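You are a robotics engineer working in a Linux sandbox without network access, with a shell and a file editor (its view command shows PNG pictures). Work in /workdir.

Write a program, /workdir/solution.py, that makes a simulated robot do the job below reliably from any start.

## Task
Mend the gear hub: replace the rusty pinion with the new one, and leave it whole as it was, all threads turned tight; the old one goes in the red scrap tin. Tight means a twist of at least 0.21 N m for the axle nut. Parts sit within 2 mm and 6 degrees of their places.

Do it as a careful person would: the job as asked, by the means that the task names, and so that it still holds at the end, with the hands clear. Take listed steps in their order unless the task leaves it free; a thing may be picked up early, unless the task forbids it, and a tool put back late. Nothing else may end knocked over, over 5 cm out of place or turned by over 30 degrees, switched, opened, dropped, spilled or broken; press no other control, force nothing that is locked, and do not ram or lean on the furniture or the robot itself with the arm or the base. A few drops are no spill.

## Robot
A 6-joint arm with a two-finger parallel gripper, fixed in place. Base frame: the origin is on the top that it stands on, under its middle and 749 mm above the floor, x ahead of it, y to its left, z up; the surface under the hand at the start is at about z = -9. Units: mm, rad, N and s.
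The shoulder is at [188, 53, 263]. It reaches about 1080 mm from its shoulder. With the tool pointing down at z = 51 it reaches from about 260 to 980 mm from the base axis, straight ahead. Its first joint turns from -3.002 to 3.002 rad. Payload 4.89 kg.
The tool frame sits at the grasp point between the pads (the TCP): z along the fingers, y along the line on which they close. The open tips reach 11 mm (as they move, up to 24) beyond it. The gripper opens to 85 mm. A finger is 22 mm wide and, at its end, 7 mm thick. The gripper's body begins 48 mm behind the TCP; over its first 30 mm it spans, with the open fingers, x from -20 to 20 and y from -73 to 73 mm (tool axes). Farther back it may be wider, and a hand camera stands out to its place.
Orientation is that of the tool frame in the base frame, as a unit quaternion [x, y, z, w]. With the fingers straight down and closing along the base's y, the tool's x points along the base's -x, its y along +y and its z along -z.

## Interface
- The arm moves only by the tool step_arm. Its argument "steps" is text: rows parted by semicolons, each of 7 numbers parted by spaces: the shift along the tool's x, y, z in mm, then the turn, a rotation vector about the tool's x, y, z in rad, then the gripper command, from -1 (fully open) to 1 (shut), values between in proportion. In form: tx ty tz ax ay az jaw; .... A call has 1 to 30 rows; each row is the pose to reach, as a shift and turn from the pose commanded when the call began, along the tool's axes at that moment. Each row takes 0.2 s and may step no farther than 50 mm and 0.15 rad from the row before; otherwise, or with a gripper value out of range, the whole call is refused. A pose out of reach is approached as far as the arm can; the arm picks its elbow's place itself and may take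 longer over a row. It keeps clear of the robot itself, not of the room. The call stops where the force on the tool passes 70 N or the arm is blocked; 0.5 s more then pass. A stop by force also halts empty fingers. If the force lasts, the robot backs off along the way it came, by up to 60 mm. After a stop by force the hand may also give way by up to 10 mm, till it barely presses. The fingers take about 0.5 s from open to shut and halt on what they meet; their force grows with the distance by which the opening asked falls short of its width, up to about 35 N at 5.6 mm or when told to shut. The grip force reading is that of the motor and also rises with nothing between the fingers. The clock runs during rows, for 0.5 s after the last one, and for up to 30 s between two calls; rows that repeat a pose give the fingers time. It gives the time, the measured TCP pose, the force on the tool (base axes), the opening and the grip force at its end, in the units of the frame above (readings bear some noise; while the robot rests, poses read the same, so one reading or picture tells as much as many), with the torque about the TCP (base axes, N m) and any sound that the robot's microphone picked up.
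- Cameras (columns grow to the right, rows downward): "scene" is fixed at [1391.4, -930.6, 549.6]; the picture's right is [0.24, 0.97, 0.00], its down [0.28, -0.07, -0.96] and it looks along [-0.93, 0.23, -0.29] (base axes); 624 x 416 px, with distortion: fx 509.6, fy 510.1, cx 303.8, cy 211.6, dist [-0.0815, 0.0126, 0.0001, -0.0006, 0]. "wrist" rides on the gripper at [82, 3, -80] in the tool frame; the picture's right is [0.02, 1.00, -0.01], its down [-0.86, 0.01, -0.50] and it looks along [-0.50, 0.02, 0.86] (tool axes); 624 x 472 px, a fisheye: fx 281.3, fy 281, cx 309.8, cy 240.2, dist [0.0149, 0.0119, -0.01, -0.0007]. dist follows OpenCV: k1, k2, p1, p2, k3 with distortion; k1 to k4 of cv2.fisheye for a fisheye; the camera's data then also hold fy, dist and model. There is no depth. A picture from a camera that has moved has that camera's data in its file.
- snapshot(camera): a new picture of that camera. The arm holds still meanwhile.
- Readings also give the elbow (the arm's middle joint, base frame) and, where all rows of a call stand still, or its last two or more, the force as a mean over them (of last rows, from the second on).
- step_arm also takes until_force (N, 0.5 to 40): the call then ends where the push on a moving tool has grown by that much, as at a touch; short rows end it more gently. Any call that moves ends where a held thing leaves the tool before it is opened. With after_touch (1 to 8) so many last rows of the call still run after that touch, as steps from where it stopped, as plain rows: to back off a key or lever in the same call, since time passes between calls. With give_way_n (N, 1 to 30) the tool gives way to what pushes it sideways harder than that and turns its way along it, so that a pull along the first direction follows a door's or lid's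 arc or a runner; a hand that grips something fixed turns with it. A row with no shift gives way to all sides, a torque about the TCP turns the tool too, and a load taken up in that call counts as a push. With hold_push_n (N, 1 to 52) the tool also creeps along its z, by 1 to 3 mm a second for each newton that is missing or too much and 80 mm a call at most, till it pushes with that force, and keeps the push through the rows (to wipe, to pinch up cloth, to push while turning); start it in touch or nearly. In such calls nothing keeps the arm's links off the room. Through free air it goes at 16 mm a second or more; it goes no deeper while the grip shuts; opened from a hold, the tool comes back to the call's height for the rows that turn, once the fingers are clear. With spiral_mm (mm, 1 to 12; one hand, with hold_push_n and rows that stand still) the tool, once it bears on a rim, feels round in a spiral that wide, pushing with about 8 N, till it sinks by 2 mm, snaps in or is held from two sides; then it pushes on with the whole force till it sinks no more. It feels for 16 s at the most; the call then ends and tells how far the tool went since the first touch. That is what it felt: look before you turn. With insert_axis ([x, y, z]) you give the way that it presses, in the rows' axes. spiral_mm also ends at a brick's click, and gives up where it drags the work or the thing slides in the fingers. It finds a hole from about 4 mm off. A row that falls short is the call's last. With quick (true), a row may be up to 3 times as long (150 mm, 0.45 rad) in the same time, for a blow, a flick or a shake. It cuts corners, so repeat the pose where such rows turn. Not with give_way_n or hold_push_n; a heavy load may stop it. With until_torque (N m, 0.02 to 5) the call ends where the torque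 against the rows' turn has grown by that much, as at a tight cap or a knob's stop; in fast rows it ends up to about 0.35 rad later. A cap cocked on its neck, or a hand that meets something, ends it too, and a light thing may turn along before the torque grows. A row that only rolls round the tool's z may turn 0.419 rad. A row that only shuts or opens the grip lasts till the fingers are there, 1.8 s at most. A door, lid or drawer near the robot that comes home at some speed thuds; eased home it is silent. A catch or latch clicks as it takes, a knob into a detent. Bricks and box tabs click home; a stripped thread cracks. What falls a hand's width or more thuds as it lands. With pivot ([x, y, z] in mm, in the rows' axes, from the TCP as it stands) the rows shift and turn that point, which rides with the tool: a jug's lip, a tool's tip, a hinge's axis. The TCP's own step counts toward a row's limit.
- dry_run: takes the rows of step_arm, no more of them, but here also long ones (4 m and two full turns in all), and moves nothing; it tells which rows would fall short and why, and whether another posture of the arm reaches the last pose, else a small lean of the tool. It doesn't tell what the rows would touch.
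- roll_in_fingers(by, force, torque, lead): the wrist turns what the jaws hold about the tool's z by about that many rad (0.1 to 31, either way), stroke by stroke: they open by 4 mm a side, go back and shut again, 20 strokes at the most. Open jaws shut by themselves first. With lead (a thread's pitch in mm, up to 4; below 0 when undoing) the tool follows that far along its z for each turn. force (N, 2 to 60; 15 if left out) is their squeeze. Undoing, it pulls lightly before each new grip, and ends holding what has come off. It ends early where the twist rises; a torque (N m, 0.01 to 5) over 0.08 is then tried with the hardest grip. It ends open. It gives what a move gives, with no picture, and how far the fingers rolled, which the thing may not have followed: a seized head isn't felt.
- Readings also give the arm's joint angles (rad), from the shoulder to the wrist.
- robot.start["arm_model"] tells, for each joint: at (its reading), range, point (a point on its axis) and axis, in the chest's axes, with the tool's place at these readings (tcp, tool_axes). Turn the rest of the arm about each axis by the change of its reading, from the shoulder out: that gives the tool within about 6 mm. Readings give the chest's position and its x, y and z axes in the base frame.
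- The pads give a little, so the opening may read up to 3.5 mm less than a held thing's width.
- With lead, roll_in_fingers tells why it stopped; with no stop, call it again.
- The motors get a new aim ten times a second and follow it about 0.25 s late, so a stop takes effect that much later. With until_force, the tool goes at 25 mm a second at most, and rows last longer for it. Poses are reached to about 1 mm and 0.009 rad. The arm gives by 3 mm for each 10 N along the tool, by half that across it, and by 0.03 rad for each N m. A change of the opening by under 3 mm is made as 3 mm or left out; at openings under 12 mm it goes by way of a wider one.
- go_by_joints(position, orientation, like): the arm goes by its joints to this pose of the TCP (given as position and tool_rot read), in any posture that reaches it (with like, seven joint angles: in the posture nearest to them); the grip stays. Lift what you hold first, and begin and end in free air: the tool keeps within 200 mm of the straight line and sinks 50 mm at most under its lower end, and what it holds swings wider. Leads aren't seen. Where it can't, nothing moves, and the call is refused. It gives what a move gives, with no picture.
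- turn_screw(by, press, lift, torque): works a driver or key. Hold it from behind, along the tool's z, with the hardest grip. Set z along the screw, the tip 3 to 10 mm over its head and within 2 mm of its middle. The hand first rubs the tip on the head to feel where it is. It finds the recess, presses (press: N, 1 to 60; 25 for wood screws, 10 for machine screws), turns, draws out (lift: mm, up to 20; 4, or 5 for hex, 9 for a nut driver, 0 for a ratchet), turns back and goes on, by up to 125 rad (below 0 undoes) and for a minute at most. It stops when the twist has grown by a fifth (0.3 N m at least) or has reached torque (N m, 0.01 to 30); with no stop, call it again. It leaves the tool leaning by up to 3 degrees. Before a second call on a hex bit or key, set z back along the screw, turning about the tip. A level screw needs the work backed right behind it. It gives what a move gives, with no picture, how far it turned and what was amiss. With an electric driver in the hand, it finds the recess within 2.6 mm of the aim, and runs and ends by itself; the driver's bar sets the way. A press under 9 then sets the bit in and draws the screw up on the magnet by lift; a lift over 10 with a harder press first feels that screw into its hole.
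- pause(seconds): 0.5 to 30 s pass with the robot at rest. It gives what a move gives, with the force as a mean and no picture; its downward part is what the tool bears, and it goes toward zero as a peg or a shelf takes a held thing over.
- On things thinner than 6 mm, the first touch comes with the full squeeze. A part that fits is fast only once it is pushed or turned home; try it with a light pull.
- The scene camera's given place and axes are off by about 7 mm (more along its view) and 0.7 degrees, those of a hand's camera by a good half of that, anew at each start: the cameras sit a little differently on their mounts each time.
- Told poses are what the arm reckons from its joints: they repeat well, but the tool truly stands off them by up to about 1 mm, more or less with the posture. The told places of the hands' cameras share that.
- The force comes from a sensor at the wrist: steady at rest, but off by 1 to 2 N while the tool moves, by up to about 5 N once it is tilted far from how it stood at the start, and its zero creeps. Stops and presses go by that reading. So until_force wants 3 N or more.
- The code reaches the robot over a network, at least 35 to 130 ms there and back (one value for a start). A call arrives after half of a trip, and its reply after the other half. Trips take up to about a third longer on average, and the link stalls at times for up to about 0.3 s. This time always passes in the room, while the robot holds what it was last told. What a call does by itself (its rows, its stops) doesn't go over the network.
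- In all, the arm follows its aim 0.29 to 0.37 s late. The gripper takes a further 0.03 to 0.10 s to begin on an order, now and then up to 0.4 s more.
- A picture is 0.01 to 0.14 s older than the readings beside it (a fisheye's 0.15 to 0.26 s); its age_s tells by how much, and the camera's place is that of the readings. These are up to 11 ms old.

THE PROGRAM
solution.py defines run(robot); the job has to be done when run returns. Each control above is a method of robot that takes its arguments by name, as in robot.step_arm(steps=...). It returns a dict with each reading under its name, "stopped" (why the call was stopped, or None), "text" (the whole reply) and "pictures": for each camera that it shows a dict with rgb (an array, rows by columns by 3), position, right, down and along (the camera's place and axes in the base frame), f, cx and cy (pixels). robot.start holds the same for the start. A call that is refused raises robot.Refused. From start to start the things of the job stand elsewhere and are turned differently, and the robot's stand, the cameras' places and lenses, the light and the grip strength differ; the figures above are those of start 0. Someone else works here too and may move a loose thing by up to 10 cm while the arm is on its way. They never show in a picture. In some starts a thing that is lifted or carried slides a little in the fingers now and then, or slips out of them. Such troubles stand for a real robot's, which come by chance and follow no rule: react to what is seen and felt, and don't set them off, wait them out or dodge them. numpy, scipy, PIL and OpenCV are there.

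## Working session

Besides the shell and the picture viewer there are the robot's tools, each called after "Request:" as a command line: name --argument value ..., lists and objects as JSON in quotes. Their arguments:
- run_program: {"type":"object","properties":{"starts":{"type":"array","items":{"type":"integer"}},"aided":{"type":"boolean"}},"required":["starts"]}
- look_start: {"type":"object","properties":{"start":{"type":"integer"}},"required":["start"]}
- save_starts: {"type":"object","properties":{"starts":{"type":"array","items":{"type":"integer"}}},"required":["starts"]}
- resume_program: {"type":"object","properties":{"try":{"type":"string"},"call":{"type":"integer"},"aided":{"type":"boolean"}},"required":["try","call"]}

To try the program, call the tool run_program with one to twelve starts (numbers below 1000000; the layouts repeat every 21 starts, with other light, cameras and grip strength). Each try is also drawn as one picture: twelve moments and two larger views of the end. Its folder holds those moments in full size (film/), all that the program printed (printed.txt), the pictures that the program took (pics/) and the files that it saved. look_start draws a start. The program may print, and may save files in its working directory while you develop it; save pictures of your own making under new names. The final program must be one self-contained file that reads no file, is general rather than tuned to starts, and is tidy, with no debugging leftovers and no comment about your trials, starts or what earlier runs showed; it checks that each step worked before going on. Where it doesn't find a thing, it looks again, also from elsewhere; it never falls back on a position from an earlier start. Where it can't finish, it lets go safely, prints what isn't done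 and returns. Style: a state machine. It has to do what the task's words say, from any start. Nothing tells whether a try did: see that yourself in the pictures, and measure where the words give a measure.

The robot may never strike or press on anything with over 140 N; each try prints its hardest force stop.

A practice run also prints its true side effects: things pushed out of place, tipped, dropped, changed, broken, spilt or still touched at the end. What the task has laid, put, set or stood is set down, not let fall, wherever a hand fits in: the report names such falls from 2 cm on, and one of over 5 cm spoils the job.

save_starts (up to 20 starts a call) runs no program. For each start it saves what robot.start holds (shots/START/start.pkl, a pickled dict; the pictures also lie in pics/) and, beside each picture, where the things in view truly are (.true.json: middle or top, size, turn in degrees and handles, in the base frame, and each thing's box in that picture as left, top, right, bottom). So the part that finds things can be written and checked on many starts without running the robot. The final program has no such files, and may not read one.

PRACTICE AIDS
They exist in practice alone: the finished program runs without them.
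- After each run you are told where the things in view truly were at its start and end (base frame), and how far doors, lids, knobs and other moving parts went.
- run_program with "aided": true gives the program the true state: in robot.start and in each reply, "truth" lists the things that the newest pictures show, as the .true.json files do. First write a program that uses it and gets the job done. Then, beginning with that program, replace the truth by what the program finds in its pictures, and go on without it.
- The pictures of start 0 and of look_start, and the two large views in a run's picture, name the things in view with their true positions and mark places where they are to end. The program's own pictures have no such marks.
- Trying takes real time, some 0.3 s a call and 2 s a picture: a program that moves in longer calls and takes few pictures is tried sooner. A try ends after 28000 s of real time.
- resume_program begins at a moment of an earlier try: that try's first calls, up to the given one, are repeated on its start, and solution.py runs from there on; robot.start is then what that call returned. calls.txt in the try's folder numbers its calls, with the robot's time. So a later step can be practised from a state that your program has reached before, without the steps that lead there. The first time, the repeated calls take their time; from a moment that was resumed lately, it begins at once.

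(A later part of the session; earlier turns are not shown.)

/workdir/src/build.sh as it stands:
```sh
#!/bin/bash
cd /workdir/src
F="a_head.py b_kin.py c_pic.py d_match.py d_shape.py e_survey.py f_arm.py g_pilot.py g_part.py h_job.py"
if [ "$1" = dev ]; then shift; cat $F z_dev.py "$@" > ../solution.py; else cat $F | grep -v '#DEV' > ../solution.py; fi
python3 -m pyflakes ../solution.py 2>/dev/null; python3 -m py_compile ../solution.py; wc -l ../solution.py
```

```bash
cd /workdir/src && cat f_arm.py g_pilot.py g_part.py
```

```text
class Trouble(Exception):
    """A step didn't work."""


class NoRoom(Trouble):
    """The arm can't get to a place."""


class Slipped(Trouble):
    """The held part has left the fingers."""


class Arm:
    """The robot's controls, in terms of poses in the base frame."""

    def __init__(self, robot):
        self.robot = robot
        self.mount = np.zeros(6)
        self.least_width = None
        self.read(robot.start)
        self.aim, self.opening = self.pose, self.width

    def read(self, reply):
        self.pose = Pose(np.array(reply["position"], float), Rotation.from_quat(reply["tool_rot"]).as_matrix(),
                         np.sign(reply["joint angles"][5]))
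        self.roll = reply["joint angles"][6]
        self.lift = reply["wrist_force"][2]
        self.twist = reply["torque"][2]
        self.width = reply["width"]
        self.reply = reply  #DEV

    def rows(self, poses):
        """The poses as rows from the present aim; turns run on past half a circle."""
        rows, turn = [], np.zeros(3)
        for pose in poses:
            short = Rotation.from_matrix(self.aim.R.T @ pose.R).as_rotvec()
            long = short * (1 - 2 * math.pi / max(np.linalg.norm(short), 1e-12))
            turn = min(short, long, key=lambda v: np.linalg.norm(v - turn))
            row = [*self.aim.R.T @ (pose.p - self.aim.p), *turn, max(-1, 1 - self.opening / 42.5)]
            rows.append(" ".join(f"{v:.4f}" for v in row))
        return ";".join(rows)

    def reaches(self, poses):
        return not self.robot.dry_run(steps=self.rows(poses)).get("would fall short")

    def follow(self, poses, **options):
        """Go through the poses; tell whether something stopped the move."""
        for first in range(0, len(poses), 30):
            part = poses[first:first + 30]
            reply = self.robot.step_arm(steps=self.rows(part), **options)
            self.read(reply)
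            short = "out of reach" in reply["text"]
            stopped = bool(reply["stopped"])
            self.aim = self.pose if stopped or short or "hold_push_n" in options else part[-1]
            dev_move(self, len(part), options)  #DEV
            if self.least_width and (self.width < self.least_width or "left the tool" in (reply["stopped"] or "")):
                raise Slipped("the part left the fingers")
            if short:
                raise Trouble("a pose is out of reach")
            if stopped:
                return True
        return False

    def go(self, poses):
        if self.follow(poses):
            raise Trouble("the arm met something on its way")

    def shift(self, by, step=20):
        self.go(line(self.aim, by, step))

    def probe(self, by, step=1.0, force=4):
        """A slow shift that ends at a touch; tell whether it did."""
        return self.follow(line(self.aim, by, step), until_force=force)

    def settle(self, goal):
        """Trim the aim until the tool truly stands at goal."""
        for _ in range(3):
            miss, slant = goal.p - self.pose.p, goal.R @ self.pose.R.T
            if apart(goal.p, self.pose.p) < 0.45 and abs(miss[2]) < 0.8 and Rotation.from_matrix(slant).magnitude() < 0.008:
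                break
            self.go([Pose(self.aim.p + miss, slant @ self.aim.R, goal.flip)])

    def open(self, width):
        self.least_width = None
        if abs(width - self.opening) > 0.5:
            self.opening = width
            self.go([self.aim])

    def shut(self, width):
        """Grip a thing of this width."""
        self.opening = 0
        self.go([self.aim])
        if abs(self.width - width) > 3.5:
            raise Trouble(f"the fingers closed to {self.width:.0f} mm, not to {width:.0f} mm")
        self.least_width = width - 7

    def swing(self, goal):
        """Change the arm's posture."""
        reply = self.robot.go_by_joints(position=list(goal.p), orientation=list(Rotation.from_matrix(goal.R).as_quat()),
                                        like=list(np.insert(joints_of(goal), 2, 0)))
        self.read(reply)
        self.aim = self.pose
        dev_move(self, 0, 'swing')  #DEV
        if self.pose.flip != goal.flip:
            raise Trouble("the wrist didn't swing over")

    def picture(self):
        time.sleep(0.3)
        reply = self.robot.snapshot(camera="wrist")
        picture = Picture(reply["pictures"]["wrist"], self.pose, self.width).correct(self.mount)
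        dev_picture(self, picture, reply)  #DEV
        return picture


HEADINGS = np.arange(12) * math.pi / 6
FLIPS = (1, -1)


class Pilot:
    """Chooses among poses and takes the arm there, clear of everything."""

    def __init__(self, arm):
        self.arm = arm
        self.world = Surroundings()
        self.load = []
        self.eye = arm.pose.R.T @ (arm.robot.start["pictures"]["wrist"]["position"] - arm.pose.p)

    def room(self, poses, ignoring=()):
        return min(self.world.room(joints_of(pose), ignoring, self.load) for pose in poses)

    def ranked(self, options, ignoring=()):
        """Of options (penalty, poses), the lists of poses that are clear, the best first."""
        rated = []
        for penalty, poses in options:
            room = self.room(poses, ignoring)
            effort = 3 * abs(joints_of(poses[0])[5] - self.arm.roll) + 70 * (poses[0].flip != self.arm.pose.flip)
            if room > 4:
                rated.append((penalty + effort - 2 * min(room, 30), poses))
        if not rated:
            raise NoRoom("no clear pose reaches the place")
        return [poses for _, poses in sorted(rated, key=lambda r: r[0])]

    def route(self, start, goal):
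        """A short, clear way: straight, or by corners that lie higher up or farther out from the column."""
        wanted, routes = min(14, self.room([start, goal]) - 3), []
        top = max(start.p[2], goal.p[2])
        from_top = (lambda share: share) if start.p[2] == top else (lambda share: 1 - share)
        corners = [[between(start, goal, from_top(share), 0, top)] for share in (0, 0.3, 0.55, 0.75)]
        corners += [[between(start, goal, share, out, top + rise) for share in (0, 1)]
                    for rise, out in sorted(product((0, 40, 90, 150, 220, 300), (0, 60, 130)), key=sum)]
        for stops in corners:
            poses = [pose for a, b in zip([start] + stops, stops + [goal]) for pose in sweep(a, b)] or [goal]
            routes.append((self.room(poses), poses))
            if routes[-1][0] >= wanted:
                return poses
        room, poses = max(routes, key=lambda r: r[0])
        if room < 0:
            raise NoRoom("no clear way leads to the place")
        return poses

    def travel(self, goal):
        if goal.flip != self.arm.pose.flip:
            self.swing_wrist(goal)
        self.arm.go(self.route(self.arm.aim, goal))

    def swing_wrist(self, goal):
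        """Bend the wrist to its other side, at a place with room for the swing."""
        swings = []
        for radius, azimuth, z, q6 in product((330, 400), np.arange(-1.5, 1.6, 0.25), (200, 235), (-1.57, 1.57)):
            before = with_roll(at_height(COLUMN + radius * unit(azimuth), z), -UP, q6, -goal.flip)
            way = np.linspace(joints_of(before), joints_of(before._replace(flip=goal.flip)), 13)
            rooms = [self.world.room(q, (), self.load) for q in way]
            if min(rooms) > 12:
                swings.append((min(rooms[2:-2] + [90]) - 0.1 * apart(before.p, self.arm.pose.p), before))
        if not swings:
            raise NoRoom("no room to swing the wrist over")
        before = max(swings, key=lambda s: s[0])[1]
        self.travel(before)
        self.arm.swing(before._replace(flip=goal.flip))

    def approach(self, options, ignoring=()):
        """Of options (penalty, [hover, goal]), go to the hover of the best; give its goal."""
        for hover, goal in self.ranked(options, ignoring)[:4]:
            self.travel(hover)
            if self.arm.reaches(line(hover, goal.p - hover.p, 25)):
                return goal
        raise NoRoom("the arm can't reach the place")

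    def views(self, point, distances, slant=0.05):
        """Pictures of a point from above, one for each distance, each from another side."""
        used = []
        for distance in distances:
            options = []
            for flip, heading, lean, farther in product(FLIPS, HEADINGS, (0, -0.35, -0.7), (0, 30, 65)):
                R = facing(heading, lean)
                sight = R @ [-slant, 0, 1] * (distance + farther)
                hidden = max(0, 30 - to_stand(np.linspace(point - sight, point, 12)).min())
                stale = sum(30 * max(0, 1 - abs(wrap(heading - h)) / 2) for h in used)
                options.append((2 * hidden + stale - 70 * lean + farther / 4, [Pose(point - sight - R @ self.eye, R, flip)]))
            pose = self.ranked(options)[0][0]
            used.append(heading_of(pose.R))
            yield self.picture_from(pose)

    def picture_from(self, pose):
        self.travel(pose)
        return self.arm.picture()

    def look_round(self, middle, heights):
        """Pictures all round from above middle, one at each of the heights."""
        rolls = (np.arange(len(heights)) - (len(heights) - 1) / 2) * 2 * math.pi / len(heights)
        return [self.picture_from(with_roll(at_height(middle, z), -UP, q6, 1))
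                for z, q6 in zip(heights, rolls * (1 if self.arm.roll < 0 else -1))]


# Nominal sizes in mm, to be multiplied by the measured scale. seat: the height of the part's foot over
# the table when fitted; mouth: that at which it can first touch on its way there. From its foot count
# tips, where the fingertips take its width, and ledge, the face under the opened fingertips.
Size = namedtuple("Size", "seat mouth height radius width tips ledge")
Kind = namedtuple("Kind", "size rims tiers bores")
NUT = Kind(Size(101, 121, 12.3, 15.5, 29.4, 3.5, 0), [Rim(12.3, 15.17), Rim(12.3, 4.7)],
           [Tier(0, 12.3, 15.1)], (4.7, 4.7))
SPROCKET = Kind(Size(90, 103, 11, 37, 33.6, 5, 3.3), [Rim(3, 34.2, 18, 2.4)],
                [Tier(0, 3, 34.2, 18, 2.4), Tier(3, 11, 16.8)], (10.8, 10.8))
CARRIER = Kind(Size(75, 121, 26, 22, 20.4, 17.3, 15.5), [Rim(15, 21.8), Rim(26, 10.2), Rim(26, 4.8)],
               [Tier(0, 7, 14.3), Tier(7, 15, 21.8), Tier(15, 26, 10.2)], (4.8, 4.8))
SHELL = Kind(Size(30, 66, 52, 45, 44.8, 40, 36), [Rim(32, 44.9), Rim(52, 14.8), Rim(51.5, 22.3)],
             [Tier(0, 35.5, 36.8), Tier(1, 3.5, 44.9), Tier(29.5, 32, 44.9), Tier(35.5, 52, 22.3)], (34, 14.8))
RING = Kind(Size(37, 106, 37, 33.5, 28.8, 25, 22.3), [Rim(22, 32.9), Rim(37, 14.4), Rim(37, 4.8)],
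            [Tier(0, 22.3, 32.9), Tier(22.3, 37, 14.4)], (29.5, 4.8))
PINION = Kind(Size(37, 53, 16, 10, 19.4, 4.6, 0), [Rim(16, 9.2, 12, 1.0), Rim(16, 3.0)],
              [Tier(0, 16, 9.2, 12, 0.3)], (3, 3))
BARE_PLATE = [Rim(37, 32.9), Rim(30, 39.9)]
AXLE_TOP, HOLDER_TOP, SEAT_CIRCLE = 121.0, 16.5, 19.8
TRAY_FLOOR, TRAY_WALLS = 4.0, {"green": 12.0, "red": 29.0}

HAND_DEPTH = [25, 38, 55, 95, 110], [11, 14, 20, 20, 42]  # half sizes, by the distance behind the fingertips
FINGER_THICKNESS = [0, 20, 38, 55, 72], [7, 12, 24, 31, 60]


class Part:
    """One loose part: its sizes, where it rests and how it is turned."""

    def __init__(self, name, kind, scale, on_hub=True):
        self.name, self.kind, self.on_hub = name, kind, on_hub
        self.size = Size(*scale * np.array(kind.size))
        self.shape = Shape(kind.tiers, kind.bores, scale)
        self.period = 2 * math.pi / max(1, self.shape.teeth)
        self.rest = self.size.seat
        self.foot, self.axis = None, UP
        self.turn = self.home = 0.0

    @property
    def middle(self):
        return self.foot + self.shape.depth(math.acos(self.axis[2])) * UP

    @property
    def post(self):
        return self.foot, self.size.radius, self.size.height

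    def gape(self, width=None):
        return min(85, (width or self.size.width) + (8 if self.kind is PINION else 11))

    def tilt(self, heading):
        """How far its axis is tipped towards this heading."""
        return math.atan2(self.axis @ unit(heading), self.axis[2])

    def hit_by(self, points):
        along = (points - self.middle) @ self.axis
        out = np.linalg.norm(np.cross(points - self.middle, self.axis), axis=1)
        hollow = (along < self.shape.tiers[0, 1]) & (out < self.kind.bores[0] * self.shape.scale + 2.5)
        return any(((along > bottom - 1.5) & (along < top + 1.5) & (out < radius + 1) & ~hollow).any()
                   for bottom, top, radius in self.shape.tiers)

    def grips(self):
        """Its tiers as (bottom, top, width, aside); one too wide for the fingers is taken by its wall."""
        bore = self.kind.bores[0] * self.shape.scale
        for (bottom, top, radius), tier in zip(self.shape.tiers, self.kind.tiers):
            if tier.radius < 40:
                yield bottom, top, 2 * radius + 1.5 * tier.depth, 0
            else:
                yield from ((bottom, top, radius - bore + 2, side * (radius + bore - 2) / 2) for side in (1, -1))


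class Relief:
    """The heights of the known things around a place on the table, by the square millimetre."""

    def __init__(self, middle):
        self.corner = middle - [300, 300, 0]
        self.heights = np.zeros((600, 600))

    def add(self, corners, height, wall=None):
        """A block with these corners, or its wall of this thickness."""
        mask = np.zeros(self.heights.shape, np.uint8)
        outlines = [np.round(np.array(corners)[:, :2] - self.corner[:2]).astype(np.int32)]
        cv2.polylines(mask, outlines, True, 1, wall or 3)
        if not wall:
            cv2.fillPoly(mask, outlines, 1)
        np.maximum(self.heights, mask * float(height), out=self.heights)

    def add_post(self, foot, radius, height):
        self.add([foot + radius * unit(k * math.pi / 12) for k in range(24)], foot[2] + height - self.corner[2])

    def clearance(self, points):
        columns, rows, heights = (points - self.corner).T
        return (heights - self.heights[rows.clip(0, 599).astype(int), columns.clip(0, 599).astype(int)]).min()


def hand_points(width, gape):
    """Points all over the hand as it closes from gape to width, from between the fingertips in the tool's axes."""
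    points = list(product((60, 85, 105), (-22, 0, 22), [-100]))
    for back in np.r_[0:60:4, 60:170:10]:
        half = np.interp(back, *HAND_DEPTH)
        outer = min(gape / 2 + np.interp(back, *FINGER_THICKNESS), 64 + gape / 9)
        sides = np.linspace(width / 2 + 1.5 if back < 55 else 0, outer, 4)
        points += product(np.linspace(-half, half, 5), np.r_[sides, -sides], [-back])
    return np.array(points)


def odd_grasps(part, headings, relief):
    """Ways to take a part however it lies, as (penalty, fingertips, R, width); the best let it be stood upright."""
    for bottom, top, width, aside in part.grips():
        hand = hand_points(width, part.gape(width))
        contact = part.middle + np.outer(np.linspace(bottom, top, 9), part.axis)
        for heading, lean in product(headings, np.arange(-1.05, 0.8, 0.15)):
            R = facing(heading, lean)
            if abs(R[:, 1] @ part.axis) > 0.2:
                continue
            choices = []
            for across, deep in product(range(-9, 10, 3), range(-3, 10, 3)):
                tips = contact[4] + R @ [across, aside, deep]
                x, _, z = ((contact - tips) @ R).T
                covered = np.mean((abs(x) < 9.5) & (z < -1.5)) * (top - bottom)
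                if covered >= min(4.5, top - bottom):
                    choices.append((abs(across) / 3 - min(deep, 6) / 3 - min(covered, 12), tips))
            for flaw, tips in sorted(choices, key=lambda choice: choice[0]):
                points = tips + hand @ R.T
                if relief.clearance(points) > 2 and not part.hit_by(points):
                    upright = abs(wrap(lean - part.tilt(heading)))
                    yield 60 + flaw + 15 * abs(lean) + 15 * upright + 120 * max(0, upright - 0.8), tips, R, width
                    break
```

```bash
cd /workdir/src && sed -n 1,380p h_job.py
```

```text
PINION_LEAN = 0.19  # keeps the gripper's body off the axle
PITCH, STROKE, TIGHT = 1.0, 5.8, 0.34
SURE = 0.36

# How a part sits in the hand: its middle in the tool's frame, the lean of the tool at which it is
# upright, its turn less the tool's heading, and the width held if this isn't the grip for fitting it.
Hold = namedtuple("Hold", "middle lean turn odd_width")


class Job:
    """The state machine: each state is a method that returns the next one."""

    def __init__(self, robot):
        self.robot = robot
        self.arm = Arm(robot)
        self.pilot = Pilot(self.arm)
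        self.posts = self.pilot.world.posts
        self.hub = self.scale = self.grey = self.bare = self.holder = None
        self.nut_top = self.seat_angle = self.hold = None
        self.survey, self.stack, self.plan, self.trays = [], [], [], {}
        self.setbacks = 0

    def run(self):
        state = self.find_hub
        while state:
            dev_state(self, state)  #DEV
            try:
                state = state()
            except (Trouble, self.robot.Refused) as trouble:
                print(f"{state.__name__}: {trouble}")
                self.setbacks += 1
                state = self.search if isinstance(trouble, Slipped) else self.back_off
            if self.setbacks > 14:
                self.setbacks, state = 0, self.give_up

    @property
    def part(self):
        return self.plan[0][0]

    @property
    def goal(self):
        return self.plan[0][1]

    def step_done(self):
        self.plan.pop(0)
        self.setbacks = 0
        return self.locate if self.plan else self.leave

    # States: getting to know the place

    def find_hub(self):
        arm, pilot = self.arm, self.pilot
        arm.open(85)
        pictures = pilot.look_round(arm.aim.p, [360] * 3)
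        self.nut_top = find_nut(pictures, arm.pose.p, 750)
        if self.nut_top is None:
            scene = Picture(self.robot.snapshot(camera="scene")["pictures"]["scene"])
            self.nut_top = find_nut([scene], COLUMN, 950)
        if self.nut_top is None:
            pilot.travel(with_roll(at_height(COLUMN + 420 * unit(self.setbacks % 3 - 1), 380), -UP, 0, 1))
            raise Trouble("the hub isn't in sight")
        return self.look_over_table

    def look_over_table(self):
        self.survey = self.pilot.look_round(self.nut_top, [350, 400] * 4)
        self.nut_top = find_nut(self.survey, self.nut_top, 200)
        if self.nut_top is None or apart(self.nut_top, self.arm.pose.p) > 45:
            raise Trouble("the hub isn't under the hand")
        self.grey = np.median(mosaic(self.survey, level_grid(at_height(self.nut_top, 0), 220, 10)), axis=(0, 1))
        return self.measure_hub

    def measure_hub(self):
        """Calibrate the camera on the nut's top, and feel how high the nut and the axle are."""
        arm = self.arm
        arm.open(60)
        close = self.pilot.look_round(self.nut_top, [self.nut_top[2] + 58] * 3)
        arm.shift(-75 * arm.aim.R[:, 0])
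        found = calibrate(self.survey + close + [arm.picture()], NUT.rims[0], self.nut_top)
        if found is None:
            raise Trouble("the views of the nut don't agree")
        arm.mount, top, self.scale = found
        arm.open(0)
        arm.shift(top + 50 * UP - arm.aim.p)
        axle = self.feel(top + 7.5 * UP, 13)
        arm.open(14)
        nut = self.feel(at_height(top, axle - 7), 5)
        arm.mount[2] += top[2] - nut
        self.hub = at_height(top, axle - AXLE_TOP * self.scale)
        self.nut_top = at_height(top, nut)
        print('hub', self.hub, 'scale', self.scale, 'nut', nut, 'mount', arm.mount)  #DEV
        self.rise()
        return self.make_plan

    def make_plan(self):
        survey = [picture.correct(self.arm.mount) for picture in self.survey]
        self.bare = bare_table(survey, self.hub)
        self.holder = holder_outline(survey, self.hub + HOLDER_TOP * UP, self.grey)
        self.pilot.world.table = self.hub[2]
        self.pilot.world.fixed = obstacles(survey, self.hub)
        self.move_hub(self.hub)
        for colour in TRAY_WALLS:
            if not self.see_tray(survey, colour, self.hub, 600):
                self.seek_tray(colour)
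        self.stack = [Part(name, kind, self.scale) for name, kind in
                      (("nut", NUT), ("sprocket", SPROCKET), ("carrier", CARRIER), ("shell", SHELL), ("gear ring", RING))]
        self.stack[0].rest = self.nut_top[2] - self.hub[2] - self.stack[0].size.height
        old, new = Part("rusty pinion", PINION, self.scale), Part("new pinion", PINION, self.scale, on_hub=False)
        new.foot = self.tray_floor("green")
        self.reserve(new.foot, 125)
        self.plan = ([(part, "table") for part in self.stack] + [(old, "tin")]
                     + [(part, "hub") for part in [new] + self.stack[::-1]])
        return self.locate

    # States: taking a part

    def locate(self):
        """Look at where the part is to go, and then at the part."""
        part = self.part
        self.arm.open(part.gape())
        if self.goal == "tin":
            self.see_tin()
        if part.on_hub or self.goal == "hub":
            self.see_hub()
        if part.on_hub:
            part.foot, part.axis = self.seat(part.rest), UP
        else:
            self.see_loose()
        return self.grasp

    def grasp(self):
        arm, part = self.arm, self.part
        self.posts.pop(part.name, None)
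        try:
            goal = self.pilot.approach(self.grasps(), ["hub"] if apart(part.foot, self.hub) < 130 else [])
        except NoRoom:
            if part.on_hub:
                raise
            return self.drag
        arm.open(part.gape(goal.width))
        back = (arm.aim.p - goal.p) / np.linalg.norm(arm.aim.p - goal.p)
        ready = shifted(goal, back * (24 if goal.width else part.size.height - part.size.tips + 6))
        touched = arm.probe(ready.p - arm.aim.p, 5, 8)
        if not touched:
            arm.settle(ready)
            touched = arm.probe(goal.p - ready.p, 2, 5)
        if touched:
            early = (arm.pose.p - goal.p) @ back
            if early > 4:
                raise Trouble(f"the fingers met something on their way to the {part.name}")
            goal = shifted(goal, back * (early + 1.5))
        arm.settle(goal)
        arm.shut(goal.width or part.size.width)
        self.take_hold(goal.width)
        return self.unscrew if part.on_hub and part.kind is NUT else self.lift

    def unscrew(self):
        arm, part = self.arm, self.part
        for _ in range(14):
            self.regrip_nut(STROKE / 2)
            arm.go(self.stroke(-STROKE))
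            gripped, unloaded = arm.pose.p[2], arm.lift
            part.rest = min(self.held_foot()[2] - self.hub[2], part.size.seat + 7)
            arm.shift(2.5 * UP, 1.3)
            if arm.pose.p[2] - gripped > 1.4 and unloaded - arm.lift < 3:
                return self.lift
            arm.shift(-2.5 * UP)
        raise Trouble("the nut doesn't come off")

    def lift(self):
        arm, part = self.arm, self.part
        if part.on_hub:
            if arm.probe(6 * UP, 1.5, 12) or arm.probe(self.headway() * UP, 5, 20):
                arm.probe((part.foot[2] - self.held_foot()[2]) * UP, 2, 8)
                self.let_go()
                raise Trouble(f"the {part.name} sticks on the hub")
        elif apart(part.foot, self.hub) > part.size.radius + 60:
            arm.probe(25 * UP - 25 * arm.aim.R[:, 2], 5, 20)
        elif part.foot[2] < self.hub[2] + 25:
            arm.probe(3 * UP + 30 * self.outward(part.foot), 3, 15)
            arm.probe(45 * UP, 5, 20)
        else:
            self.rise()
        part.on_hub = False
        return self.park if self.hold.odd_width else {"table": self.park, "tin": self.scrap, "hub": self.fit}[self.goal]

    # States: putting it down

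    def park(self):
        """Put the part on a free piece of the table, as upright as the grip allows."""
        part, hold, spot = self.part, self.hold, self.free_spot()
        leans = {np.clip(hold.lean, -most, most) for most in (1.06, 0.9, 0.8, 0.65)}
        pose = self.pilot.approach(self.placings(spot, HEADINGS, leans))
        picture = self.arm.picture()
        if any(self.share(picture, spot, part.size.radius + 15, colour) > 0.25 for colour in TRAY_WALLS):
            self.reserve(spot, 30)
            raise Trouble("something has been put on the free place")
        if abs(self.set_down(pose)) > 2.5 or hold.odd_width:
            return self.check_upright
        self.posts[part.name] = part.post
        return self.step_done() if self.goal == "table" else self.locate

    def check_upright(self):
        self.adopt(self.study(self.part.foot))
        if self.part.axis is not UP:
            self.setbacks += 1
            return self.grasp
        self.posts[self.part.name] = self.part.post
        return self.step_done() if self.goal == "table" else self.locate

    def scrap(self):
        floor = self.tray_floor("red")
        pose = self.pilot.approach(self.placings(floor, HEADINGS, [self.hold.lean, -0.2, -0.5]))
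        if self.share(self.arm.picture(), floor, 25, "red") < 0.8:
            raise Trouble("the tin isn't under the hand")
        self.set_down(pose)
        self.see_tin()
        if apart(floor, self.tray_floor("red")) > 30:
            raise Trouble("the tin isn't where the rusty pinion was put")
        self.posts[self.part.name] = self.part.post
        return self.step_done()

    def fit(self):
        arm, part = self.arm, self.part
        goal = self.pilot.approach(self.fittings(), ["hub"])
        if self.has_slid():
            raise Trouble(f"the {part.name} has slid in the fingers")
        ready = shifted(goal, (part.size.mouth + 4 - part.rest) * UP)
        if not arm.probe(ready.p - arm.aim.p, 5, 6):
            arm.settle(ready)
        for attempt in range(5):
            if not arm.probe((goal.p[2] - 7 - arm.pose.p[2]) * UP, 1.5, 8 if attempt else 4.5):
                break
            if arm.pose.p[2] - goal.p[2] < 3:
                return self.tighten if part.kind is NUT else self.check_seat
            if attempt % 2:
                arm.follow([arm.aim] * 2, hold_push_n=8, spiral_mm=3.5, insert_axis=list(-arm.aim.R[2]))
        raise Trouble(f"the {part.name} doesn't go on")

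    def check_seat(self):
        arm, part = self.arm, self.part
        self.let_go()
        part.on_hub = True
        if part.kind is PINION:
            self.rise()
            self.see_hub()
            seated = abs(wrap(part.turn - part.home, part.period)) < math.radians(4)
        else:
            ledge = self.seat(part.size.seat + part.size.ledge)
            seated = self.feel(at_height(arm.aim.p, ledge[2]), 4) < ledge[2] + 1.6
            self.rise()
        if not seated:
            raise Trouble(f"the {part.name} doesn't sit right")
        return self.step_done()

    def tighten(self):
        arm, part = self.arm, self.part
        part.on_hub = True
        for _ in range(16):
            part.rest = max(self.held_foot()[2] - self.hub[2], part.size.seat)
            idle = self.regrip_nut(-STROKE / 2)
            arm.shift(-1.2 * UP)
            if arm.follow(self.stroke(STROKE), until_torque=0.1):
                while arm.twist - idle < TIGHT and arm.roll < STROKE / 2:
                    arm.go(self.stroke(0.07))
            if arm.twist - idle >= TIGHT:
                return self.check_nut
        raise Trouble("the nut doesn't get tight")

    def check_nut(self):
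        part = self.part
        self.let_go()
        self.rise()
        self.arm.open(14)
        part.rest = self.feel(self.seat(part.size.seat + part.size.height), 8) - self.hub[2] - part.size.height
        self.rise()
        if part.rest > part.size.seat + 1.8:
            raise Trouble("the nut is tight, but not down")
        return self.step_done()

    def leave(self):
        self.arm.shift(60 * UP)
        print("The hub is mended: new pinion in, nut tight, the rusty pinion in the tin.")

    # States: after trouble

    def back_off(self):
        if self.hold and self.part.on_hub:
            self.let_go()
        if self.plan and not self.hold:
            self.arm.open(self.part.gape(max(self.arm.width - 5, self.part.size.width)))
        self.rise()
        if self.hold:
            return self.park
        if not self.plan:
            return self.leave if self.stack else self.find_hub
        return self.locate if self.setbacks % 2 and self.part.axis is UP or self.part.foot is None else self.search

    def search(self):
        """Find a part that has slipped or isn't as expected: on its seat, near it or wherever the table has changed."""
        part = self.part
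        self.let_go()
        self.rise()
        self.posts.pop(part.name, None)
        if apart(part.foot, self.seat(0)) < 15:
            picture = next(self.pilot.views(self.hub + 100 * UP, [150]))
            part.on_hub = match(picture, part.kind.rims[:1], self.seat(part.rest), 2, [self.scale]).score > SURE
            if part.on_hub and self.setbacks < 4:
                return self.locate
        lies = [self.study(part.foot)]
        for place in self.changes() + [self.hub] if lies[0].score < 0.45 else []:
            lies.append(self.study(place))
            if lies[-1].score > 0.45:
                break
        self.adopt(max(lies, key=by_score))
        return self.locate if part.axis is UP and not part.on_hub else self.grasp

    def drag(self):
        """With the shut fingers on its top, draw a part that can't be gripped away from what it lies against."""
        arm, part, relief = self.arm, self.part, self.relief()
        way = self.outward(part.foot) * (30 if apart(part.foot, self.hub) < 140 else -30)
        for colour in TRAY_WALLS:
            if apart(part.foot, self.tray_floor(colour)) < 65:
                way = at_height(self.tray_floor(colour) - part.foot, 0)
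        options = []
        for heading, lean, flip in product(HEADINGS, (0, -0.3, -0.6, -0.9), FLIPS):
            R = facing(heading, lean)
            tips = 2 * part.middle - part.foot + 9 * (lean < 0) * R[:, 0]
            if relief.clearance(tips + hand_points(0, 0) @ R.T) > 2:
                top = Pose(tips - tip_length(0) * R[:, 2], R, flip)
                options.append((-40 * lean, [shifted(top, -50 * R[:, 2]), top]))
        top = self.pilot.approach(options, ["hub"])
        arm.open(0)
        if arm.probe(1.15 * (top.p - arm.aim.p), 2):
            arm.probe(way - 1.5 * UP, 3, 20)
            part.foot = part.foot + way
        arm.shift(-30 * arm.aim.R[:, 2])
        self.setbacks += 1
        return self.search

    def give_up(self):
        try:
            if self.hold:
                self.arm.probe((self.hub[2] - 5 - self.held_foot()[2]) * UP, 3, 5)
                self.let_go()
            self.rise()
        except (Trouble, self.robot.Refused) as trouble:
            print(trouble)
        print("Not done:", "; ".join(f"{part.name} to the {goal}" for part, goal in self.plan) or "the whole job")

    # Looking

    def move_hub(self, place):
        self.hub = at_height(place, self.hub[2])
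        self.posts["hub"] = (self.hub, SHELL.size.radius * self.scale, AXLE_TOP * self.scale)
        self.reserve(self.hub, 85)

    def seat(self, height):
        """The point at this height over the table on the axis where the present part belongs."""
        aside = SEAT_CIRCLE * self.scale * unit(self.seat_angle) if self.part.kind is PINION else 0
        return self.hub + aside + height * UP

    def outward(self, place):
        return unit(math.atan2(place[1] - self.hub[1], place[0] - self.hub[0]))

    def sight(self, rims, foot, height, taken=()):
        """Find an upright part at foot or, failing that, around it, and see it from straight above."""
        for _ in range(3):
            for picture in self.pilot.views(at_height(foot, height), [150, 170, 240]):
                seen = match(picture, rims, foot, 10, [self.scale])
                if seen.score < SURE:
                    seen = match(picture, rims, foot, 150, [self.scale], taken)
                dev_seen(self, picture, rims, foot, seen)  #DEV
                if seen.score > SURE:
                    break
            else:
                break
            if apart(seen.foot, foot) < 15 and picture.place[2] - height < 230:
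                return seen, picture
            foot = seen.foot
        raise Trouble("the thing looked for isn't in sight")
```

```bash
cd /workdir/src && sed -n 381,720p h_job.py; cat z_dev.py; cat y_drop.py; cat y_cheat.py
```

```text
    def see_hub(self):
        """Find the hub's axis by its uppermost part."""
        top = next((part for part in self.stack if part.on_hub), None)
        rims = [rim for rim in top.kind.rims if rim.radius > 8] if top else BARE_PLATE
        seen, picture = self.sight(rims, self.hub + (top.rest if top else 0) * UP, self.hub[2] + 100)
        self.move_hub(seen.foot if apart(seen.foot, self.hub) > 1.5 else (seen.foot + 2 * self.hub) / 3)
        if self.part.kind is PINION:
            self.see_pinions(picture)
        elif top and top.kind is SPROCKET:
            top.turn += wrap(seen.phase - top.turn, top.period)
            top.home = top.turn if top.foot is None else top.home

    def see_pinions(self, picture):
        """Find the three seats; the first time, tell the rusty pinion by its colour."""
        part = self.part
        level = self.hub + part.size.seat * UP
        first = match(picture, PINION.rims, level, 26, [self.scale], [(level, 14, 0)]).foot - level
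        angles = math.atan2(first[1], first[0]) + np.arange(3) * 2 * math.pi / 3
        seats = [level + SEAT_CIRCLE * self.scale * unit(angle) for angle in angles]
        seen = [match(picture, PINION.rims, seat, 2, [self.scale]) for seat in seats]
        faces = np.array([[seat + part.size.height * UP + 5.5 * unit(h) for h in HEADINGS] for seat in seats])
        red, _, blue = np.median(picture.colours(faces), axis=1).T + 5
        print('seats', np.degrees(angles), np.round([s.score for s in seen], 2), np.degrees([s.phase % part.period for s in seen]).round(1), *[(s.foot - t)[:2] for s, t in zip(seen, seats)], red / blue)  #DEV
        if self.seat_angle is None:
            worn = np.argmax(red / blue)
            if (red / blue)[worn] < 1.25 * np.median(red / blue):
                raise Trouble("no pinion looks rusty")
        else:
            worn = np.argmin(abs(wrap(angles - self.seat_angle)))
        sound = seen[:worn] + seen[worn + 1:]
        if min(s.score for s in sound) < 0.25:
            raise Trouble("the sound pinions aren't seen")
        across = sound[0].foot - sound[1].foot
        self.seat_angle = angles[worn] + wrap(math.atan2(across[0], -across[1]) - angles[worn], math.pi)
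        part.home = sound[0].phase + wrap(sound[1].phase - sound[0].phase, part.period) / 2
        if part.on_hub:
            part.turn = seen[worn].phase
            if seen[worn].score < 0.25:
                raise Trouble(f"the {part.name} isn't seen on its seat")

    def see_loose(self):
        part = self.part
        others = [post for name, post in self.posts.items() if name != part.name]
        seen, picture = self.sight(part.kind.rims, part.foot, part.foot[2] + part.size.height + 15, others)
        around = np.array([[seen.foot + (part.size.radius + 6) * unit(h) for h in HEADINGS]])
        tray = next((c for c in TRAY_WALLS if tinted(picture.colours(around), self.grey, c).mean() > 0.5), None)
        if tray:
            self.see_tray([picture], tray, seen.foot, 130)
        if apart(seen.foot, part.foot) > 40:
            floor = self.hub[2] + (TRAY_FLOOR if tray else 0)
            seen = match(picture, part.kind.rims, at_height(seen.foot, floor), 10, [self.scale])
        part.foot, part.axis = seen.foot, UP
        if part.shape.teeth:
            part.turn += wrap(seen.phase - part.turn, part.period)

    def tray_floor(self, colour):
        return at_height(self.trays[colour].mean(0), self.hub[2] + TRAY_FLOOR)

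    def see_tray(self, pictures, colour, middle, half):
        """Note where the pictures show the tin or the dish; tell whether they do."""
        corners = find_tray(pictures, at_height(middle, self.hub[2] + 0.75 * TRAY_WALLS[colour]), half, self.grey, colour)
        if corners is not None:
            self.trays[colour] = corners
            self.reserve(self.tray_floor(colour), 70)
        return corners is not None

    def seek_tray(self, colour):
        """Look for the tin or the dish all round the hub."""
        for heading in HEADINGS[::2]:
            place = self.hub + 240 * unit(heading)
            with suppress(NoRoom):
                if self.see_tray(list(self.pilot.views(place, [320])), colour, place, 350):
                    return
        raise Trouble(f"nothing {colour} is in sight")

    def see_tin(self):
        for _ in range(3):
            place = self.tray_floor("red")
            if not any(self.see_tray([picture], "red", place, 260) for picture in self.pilot.views(place, [250, 320])):
                self.seek_tray("red")
            if apart(place, self.tray_floor("red")) < 15:
                break

    def share(self, picture, place, half, colour):
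        """How much of what the picture shows around this place has this colour."""
        around = level_grid(place, half, 2)
        shown = picture.shows(around)
        print('share', colour, ((tinted(picture.colours(around), self.grey, colour) * shown).sum() / max(1, shown.sum())).round(2))  #DEV
        return (tinted(picture.colours(around), self.grey, colour) * shown).sum() / max(1, shown.sum())

    def has_slid(self):
        kind = self.part.kind
        top = [rim for rim in kind.rims if rim.height > kind.size.height - 1] or [Rim(11, 10.8), Rim(11, 16.7)]
        seen = match(self.arm.picture(), top, self.held_foot(), 8, [self.scale])
        print('in hand', self.part.name, round(seen.score, 2), self.arm.pose.R.T @ (seen.foot - self.held_foot()), np.degrees(wrap(seen.phase - self.hold.turn - heading_of(self.arm.pose.R), self.part.period)).round(1))  #DEV
        return apart(seen.foot, self.held_foot()) > 25

    def changes(self):
        """Survey the table again; give the places where something unknown has come or gone."""
        self.arm.open(85)
        pictures = [self.pilot.picture_from(picture.hand) for picture in self.survey]
        for colour in TRAY_WALLS:
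            self.see_tray(pictures, colour, self.hub, 600)
        return changed_places(self.survey, pictures, self.hub, self.posts.values())

    def study(self, place):
        """The likeliest lie of the present part near this place, from four sides."""
        shape, fitted = self.part.shape, self.fitted_posts()
        taken = [foot + height / 2 * UP for foot, _, height in fitted + list(self.posts.values())]
        self.arm.open(85)
        for _ in range(2):
            at_hub = apart(place, self.hub) < 45
            floors = {HOLDER_TOP, self.part.rest} | {foot[2] + h - self.hub[2] for foot, _, h in fitted} if at_hub else {2, HOLDER_TOP}
            place = at_height(place, self.hub[2] + (70 if at_hub else 15))
            try:
                pictures = list(self.pilot.views(place, [145 + shape.radius] * 4, 0.42))
            except NoRoom:
                return Lie(0, place, np.eye(3))
            lie = find_lie(pictures, shape, place, 50 if at_hub else 20 + shape.radius, self.hub[2] + np.array([*floors]), taken)
            dev_lie(self, place, lie)  #DEV
            if apart(lie.middle, place) < 25 or lie.score < 0.1:
                break
            place = lie.middle
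        return lie._replace(score=lie.score - 0.1 * at_hub)

    def adopt(self, lie):
        """Take this as the way the present part lies."""
        part = self.part
        if lie.score < 0.2:
            raise Trouble(f"the {part.name} isn't in sight")
        axis = lie.R[:, 2] * (-1 if len(part.kind.tiers) == 1 and lie.R[2, 2] < 0 else 1)
        part.on_hub = apart(lie.middle, self.seat(0)) < 5 and axis[2] > 0.98
        part.axis = UP if axis[2] > 0.993 or part.on_hub else -UP if axis[2] < -0.998 else axis
        part.foot = lie.middle - part.shape.depth(math.acos(part.axis[2])) * UP

    def fitted_posts(self):
        """The tiers of all that is on the hub but the present part, as posts."""
        posts = [(self.hub, rim.radius * self.scale, rim.height * self.scale) for rim in BARE_PLATE]
        for part in self.stack:
            if part.on_hub and part is not self.part:
                middle = self.hub + (part.rest + part.size.height / 2) * UP
                posts += [(middle + bottom * UP, radius + 1, top - bottom) for bottom, top, radius in part.shape.tiers]
        size = Size(*self.scale * np.array(PINION.size))
        if self.part.kind is not PINION:
            return posts + [(self.hub + size.seat * UP, 3 * size.radius, size.height)]
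        seats = [SEAT_CIRCLE * self.scale * unit(self.seat_angle + side * 2 * math.pi / 3) for side in (1, -1)]
        return posts + [(self.hub + seat + size.seat * UP, size.radius, size.height) for seat in seats]

    def relief(self):
        relief = Relief(at_height(self.part.foot, self.hub[2]))
        relief.add(self.holder + self.hub[:2], HOLDER_TOP * self.scale)
        relief.add_post(self.hub, 9, AXLE_TOP * self.scale)
        for post in self.fitted_posts() + [post for name, post in self.posts.items() if name != "hub"]:
            relief.add_post(*post)
        for colour, corners in self.trays.items():
            relief.add(corners, TRAY_FLOOR)
            relief.add(corners + 0.07 * (corners.mean(0) - corners), TRAY_WALLS[colour], 9)
        return relief

    # Choosing poses

    def reserve(self, place, radius):
        """Keep parts from being stood down around this place."""
        grid, free = self.bare
        np.minimum(free, np.linalg.norm((grid - place)[..., :2], axis=-1) - radius, out=free)

    def free_spot(self):
        """A bare place near the hand, with room for the arm above it and for the part to topple."""
        grid, free = (a[::6, ::6] for a in self.bare)
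        girth = self.part.size.radius * (1.8 if abs(self.hold.lean) > 1.1 else 1)
        spare = free - girth - 20
        for foot, radius, _ in self.posts.values():
            spare = np.minimum(spare, np.linalg.norm((grid - foot)[..., :2], axis=-1) - radius - girth - 45)
        spots = grid[spare > 0]
        ways = [np.linalg.norm((spots - end)[:, :2], axis=1) for end in (self.hub, self.arm.pose.p)]
        for spot in spots[np.argsort(np.mean(ways, axis=0) - np.minimum(free[spare > 0], girth + 35))]:
            rooms = [self.pilot.room([Pose(spot + z * UP, facing(h), self.arm.pose.flip) for z in (28, 100, 180)])
                     for h in HEADINGS[::2]]
            if np.median(rooms) > 28:
                return spot
        raise Trouble("no free place on the table")

    def grasps(self):
        """The ways to take the present part, as options for the pilot."""
        part, relief = self.part, self.relief()
        headings, ways = HEADINGS, [(0, heading, 0) for heading in HEADINGS]
        if part.axis is not UP:
            headings, ways = HEADINGS + math.atan2(part.axis[1], part.axis[0]), []
        elif part.kind is PINION and part.on_hub:
            ways = self.ways_to_seat(HEADINGS + self.seat_angle, [PINION_LEAN, -PINION_LEAN])
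        elif part.kind is PINION:
            headings = HEADINGS + self.seat_angle + part.turn - part.home
            ways = product([0], headings, [self.seat_lean()])
        grasps = [] if part.on_hub else list(odd_grasps(part, np.r_[headings, headings + math.pi / 12], relief))
        hand = hand_points(part.size.width, part.gape())
        for penalty, heading, lean in ways:
            R, tips = facing(heading, lean), part.foot + part.size.tips * UP - 6 * lean * unit(heading)
            if part.on_hub or relief.clearance(tips + hand @ R.T) > 0.5:
                grasps.append((penalty, tips, R, None))
        for (penalty, tips, R, width), flip in product(grasps, FLIPS):
            goal = Pose(tips - tip_length(width or part.size.width) * R[:, 2], R, flip, width)
            hover = shifted(goal, (self.clear_height() - tips[2]) * UP if part.on_hub else -58 * R[:, 2])
            if self.goal == "hub" and part.kind not in (NUT, PINION):
                roll = joints_of(Pose(self.hub + 120 * UP, facing(heading_of(R) + part.home - part.turn), flip))[5]
                penalty += 40 * (abs(roll) > 2.7) + 6 * abs(roll - joints_of(goal)[5]) if width is None else 60
            yield penalty, [hover, goal]

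    def ways_to_seat(self, headings, leans):
        """Of these, (penalty, heading, lean) that tip the gripper away from the axle at the pinion's seat."""
        ways = [(abs(wrap(heading - self.seat_angle + math.pi * (lean < 0))), heading, lean)
                for heading, lean in product(headings, leans)]
        return [(60 * askew + 25 * (lean < 0), heading, lean) for askew, heading, lean in ways if askew < 0.28]

    def seat_lean(self):
        """The lean with which the arm best gets at the pinion's seat."""
        ways = self.ways_to_seat(HEADINGS + self.seat_angle, [PINION_LEAN, -PINION_LEAN])
        place = self.seat(self.part.size.seat + 28)
        pose = self.pilot.ranked([(penalty, [Pose(place, facing(heading, lean), flip)])
                                  for (penalty, heading, lean), flip in product(ways, FLIPS)], ["hub"])[0][0]
        return lean_of(pose.R)

    def placings(self, foot, headings, leans):
        """The ways to put the held part down on this place."""
        for heading, lean, flip in product(headings, leans, FLIPS):
            R, tilt = facing(heading, lean), lean - self.hold.lean
            goal = Pose(foot + self.part.shape.depth(tilt) * UP - R @ self.hold.middle, R, flip)
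            yield 200 * abs(tilt), [shifted(goal, 45 * UP), goal]

    def fittings(self):
        """The ways to bring the held part on its seat, turned as it was."""
        part, hold = self.part, self.hold
        home = part.home - hold.turn
        if part.kind is PINION:
            ways = self.ways_to_seat(HEADINGS + home, [hold.lean])
        elif part.kind is NUT:
            ways = product([0], HEADINGS, [hold.lean])
        else:
            ways = [(150 * (turn > 0), home + turn, hold.lean) for turn in HEADINGS[::2]]
        seat = self.seat(part.rest)
        for penalty, heading, lean in ways:
            for _, (_, goal) in self.placings(seat, [heading], [lean]):
                yield penalty, [shifted(goal, (self.clear_height() - seat[2]) * UP), goal]

    # Handling

    def clear_height(self):
        return self.hub[2] + AXLE_TOP * self.scale + 14

    def held_foot(self):
        """The point under the held part's middle, as low as the part reaches."""
        pose = self.arm.pose
        return pose.p + pose.R @ self.hold.middle - self.part.shape.depth(lean_of(pose.R) - self.hold.lean) * UP

    def headway(self):
        """How far the hand has to rise to be clear of the table's things, or near the hub of its axle."""
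        pose = self.arm.pose
        lowest = self.held_foot() if self.hold else pose.p + 24 * pose.R[:, 2]
        if self.hub is None:
            return 170 - lowest[2]
        return (self.clear_height() if apart(lowest, self.hub) < 100 else self.hub[2] + 65) - lowest[2]

    def rise(self):
        arm = self.arm
        if not self.hold and abs(lean_of(arm.pose.R)) > 0.25 and self.headway() > 1:
            arm.probe(-35 * arm.aim.R[:, 2], 5, 20)
        if self.headway() > 1 and arm.probe(self.headway() * UP, 5, 20) and self.hold:
            self.part.on_hub = apart(self.held_foot(), self.seat(0)) < 10
            self.let_go()
            raise Trouble(f"the {self.part.name} is caught")

    def feel(self, point, doubt):
        """The height of the face near this point, found with the fingertips."""
        arm = self.arm
        above = arm.aim._replace(p=point + (doubt + tip_length(arm.opening)) * UP)
        if not arm.probe(above.p - arm.aim.p, 4, 5):
            arm.settle(above)
            if not arm.probe(-(2 * doubt + 2) * UP):
                raise Trouble("the fingers feel nothing where a face should be")
        height = arm.pose.p[2] - tip_length(arm.opening)
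        print('felt', round(height - point[2], 2))  #DEV
        arm.shift(4 * UP)
        return height

    def take_hold(self, odd_width=None):
        part, pose = self.part, self.arm.pose
        heading, middle = heading_of(pose.R), pose.R.T @ (part.middle - pose.p)
        middle[1] *= abs(middle[1]) > 5
        self.hold = Hold(middle, wrap(lean_of(pose.R) - part.tilt(heading)), part.turn - heading, odd_width)
        self.pilot.load = middle + part.shape.smooth[0][::2] @ facing(0, self.hold.lean)

    def let_go(self):
        part, hold = self.part, self.hold
        if hold:
            part.foot, part.turn = self.held_foot(), hold.turn + heading_of(self.arm.pose.R)
            self.hold, self.pilot.load = None, []
            self.arm.open(part.gape(hold.odd_width))

    def set_down(self, goal):
        """Lower the part until it bears, and leave it there; tell how much higher than expected that was."""
        arm = self.arm
        if not arm.probe(goal.p + 12 * UP - arm.aim.p, 5, 6) and not arm.probe(-20 * UP, 1.2):
            raise Trouble("nothing takes the part's weight")
        higher = arm.pose.p[2] - goal.p[2]
        if higher > 15:
            self.reserve(self.held_foot(), 30)
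            raise Trouble("something is in the way")
        print('down', round(higher, 2))  #DEV
        self.let_go()
        self.part.foot[2] -= higher
        self.rise()
        return higher

    def stroke(self, angle):
        """Poses that turn the nut by this angle, above 0 down its thread."""
        shares = np.linspace(0, 1, math.ceil(abs(angle) / 0.41) + 1)[1:]
        return [shifted(rolled(self.arm.aim, angle * t), -UP * PITCH * angle * t / (2 * math.pi)) for t in shares]

    def regrip_nut(self, roll):
        """Let the nut go and take it again with the last joint at roll; give the twist read with open fingers."""
        arm, part = self.arm, self.part
        self.let_go()
        part.foot = self.seat(part.rest)
        goal = with_roll(part.foot + (part.size.tips + tip_length(part.size.width)) * UP, -UP, roll, arm.pose.flip)
        back = roll - joints_of(arm.aim)[5]
        arm.go([rolled(goal, -back)])
        arm.go([rolled(arm.aim, angle) for angle in np.linspace(0, back, math.ceil(abs(back) / 0.41) + 1)[1:]])
        arm.settle(goal)
        idle = arm.twist
        arm.shut(part.size.width)
        self.take_hold()
        return idle


def run(robot):
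    Job(robot).run()


import pickle, traceback, builtins
LOG = open('log.txt', 'w')
def print(*a):
    builtins.print(*a, file=LOG, flush=True)
np.set_printoptions(suppress=True, precision=2, linewidth=220)
DEV = dict(pics=[], state='', truth={}, seen=[], n=0)
NAMES = {'nut': 'axle nut', 'sprocket': 'sprocket', 'carrier': 'sprocket carrier', 'shell': 'hub shell', 'gear ring': 'gear ring', 'rusty pinion': 'rusty pinion', 'new pinion': 'new pinion'}
def dev_move(a, n, options):
    r = a.reply
    o = options if isinstance(options, str) else ','.join(k[:7] + '=%s' % v for k, v in options.items() if k != 'insert_axis')
    print('    . %.0f n%d %s p%s e%s r%.0f h%.0f F%s T%s w%s q6 %.2f %s' % (r['clock'], n, o, a.pose.p, (a.pose.p - a.aim.p).round(1), 1000 * Rotation.from_matrix(a.pose.R @ a.aim.R.T).magnitude(), math.degrees(wrap(heading_of(a.pose.R))), r['wrist_force'], r['torque'][2], r['width'], a.roll, (r['stopped'] or '').replace('stopped in ', '').replace('the force on the tool changed by as much as', 'force')[:50] + (' SHORT ' + r['text'][r['text'].find('out of reach'):][:200] if 'out of reach' in r['text'] else '')), *[l for l in r['text'].split('\n') if l.startswith(('sound', 'heard', 'the tool went'))])
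def dev_picture(a, picture, reply):
    t = reply.get('truth') or []
    if isinstance(t, dict): t = t.get('things', t)
    t = {x['name']: x for x in t}
    DEV['truth'] = t
    DEV['pics'].append(dict(state=DEV['state'], cam={k: v for k, v in picture.lens.items() if k != 'rgb'}, png=cv2.imencode('.png', picture.lens['rgb'])[1], hand=tuple(a.pose), w=a.width, mount=a.mount.copy(), truth=t))
    job = DEV['job']
    if job.hold:
        DEV['pics'][-1]['held'] = (job.part.name, job.held_foot())
        x = t.get(NAMES[job.part.name])
        if x: print('  true in hand', a.pose.R.T @ (at_height(x['centre'], x['foot_top_z'][0]) - job.held_foot()), 'tilt', x['tilt'], 'yaw', x['yaw'])
def dev_state(job, state):
    DEV['job'] = job
    DEV['state'] = state.__name__ + (' ' + job.part.name if job.plan else '')
    print('==', DEV['state'])
def dev_seen(job, picture, rims, foot, seen):
    DEV['seen'].append((len(DEV['pics']) - 1, [tuple(r) for r in rims], foot.copy(), tuple(seen)))
    near = [(apart(x['centre'], seen.foot), n, x) for n, x in DEV['truth'].items() if 'centre' in x and 'yaw' in x]
    near = [(n, (seen.foot - at_height(x['centre'], x['foot_top_z'][0])).round(1).tolist(), x['yaw'], x['tilt']) for d, n, x in near if d < 8 and abs(x['foot_top_z'][0] - seen.foot[2]) < 6]
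    print('  seen %.2f' % seen.score, 'moved', (seen.foot - foot)[:2], 'phase %.1f' % math.degrees(seen.phase), 'pic', len(DEV['pics']) - 1, near)
def dev_lie(job, place, lie):
    x = DEV['truth'].get(NAMES[job.part.name])
    DEV['seen'].append(('lie', job.part.name, len(DEV['pics']) - 4, place, tuple(lie)))
    print('  LIE %.2f' % lie.score, (lie.middle - job.hub).round(), 'tilt %.0f' % math.degrees(math.acos(lie.R[2, 2])), 'pic', len(DEV['pics']) - 4, *(('true', (x['centre'] - job.hub).round(), x['tilt']) if x else ()))
def run(robot):
    job = Job(robot)
    try:
        job.run()
    except Exception:
        print(traceback.format_exc())
    builtins.print('left', [(p.name, g) for p, g in job.plan][:2], 'clock', job.arm.reply['clock'])
    pickle.dump(dict(pics=DEV['pics'], seen=DEV['seen'], scale=job.scale, hub=job.hub, grey=job.grey, world=dict(job.pilot.world.__dict__), trays=job.trays, holder=job.holder), open('dev.pkl', 'wb'))

import random
def _dropper(self):
    part = self.part; arm = self.arm
    rnd = random.Random(int(abs(self.hub[0] * 1000)) + len(self.plan))
    if part.name == 'new pinion':
        self.pilot.travel(arm.aim._replace(p=at_height(self.hub, self.clear_height() + 30), R=facing(heading_of(arm.aim.R), 0.19)))
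    spot = self.free_spot()
    hover = self.pilot.ranked(self.placings(spot, HEADINGS, [self.hold.lean]))[0][0]._replace(flip=arm.aim.flip)
    poses = self.pilot.route(arm.aim, hover)
    d = rnd.uniform(8, 55 + part.size.radius)
    start = arm.aim
    fine = [between(a, b, t) for a, b in zip([start] + poses, poses) for t in (0.25, 0.5, 0.75, 1)]
    k = next(i for i, p in enumerate(fine) if apart(p.p, start.p) > d)
    arm.go(fine[k % 4:k + 1:4])
    print('DROP', part.name, round(d), self.held_foot() - self.hub)
    self.hold, self.pilot.load = None, []
    arm.open(85)
    self.rise()
    after = [self.pilot.picture_from(p.hand) for p in self.survey]
    places = changed_places(self.survey, after, self.hub, list(self.posts.values()) + ([(part.foot, 10, 0)] if part.name == 'new pinion' else []))
    x = DEV['truth'].get(NAMES[part.name])
    print('PLACES', [p - self.hub for p in places], x and (x['centre'] - self.hub, x['tilt']))
    place = at_height(x['centre'], self.hub[2]) + [rnd.uniform(-6, 6), rnd.uniform(-6, 6), 0] if x else places[0] if places else self.hub
    n = len(DEV['pics'])
    try:
        list(self.pilot.views(place + 15 * UP, [170] * 4, 0.42))
    except Trouble as t:
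        print(t)
    DEV['seen'].append(('drop', part.name, n, place, places, dict(self.posts)))
    self.posts[part.name] = (at_height(x['centre'], self.hub[2]) if x else place, part.size.radius + 3, 2 * part.size.radius)
    if part.name == 'new pinion':
        return None
    return self.step_done()
def park(self): return _dropper(self)
Job.park = Job.scrap = Job.fit = park

SURE = 0.0
def _sight(self, rims, foot, height, taken=()):
    for k in range(2):
        picture = next(self.pilot.views(at_height(foot, self.hub[2] + height), [150]))
        name = 'hub holder' if apart(foot, self.hub) < 1 else NAMES[self.part.name]
        x = DEV['truth'].get(name)
        true = at_height(x['centre'], foot[2]) if x else foot
        seen = match(picture, rims, true, 2, [self.scale])
        dev_seen(self, picture, rims, foot, seen)
        if apart(true, foot) < 15: break
        foot = true
    if name == 'hub holder' and apart(true, foot) < 1.3: seen = seen._replace(foot=foot)
    return seen, picture
Job.sight = _sight
_slid = Job.has_slid
Job.has_slid = lambda self, picture: _slid(self, picture) and False
```

```bash
cd /workdir/src && ./build.sh dev
```

```text
1749 ../solution.py
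```

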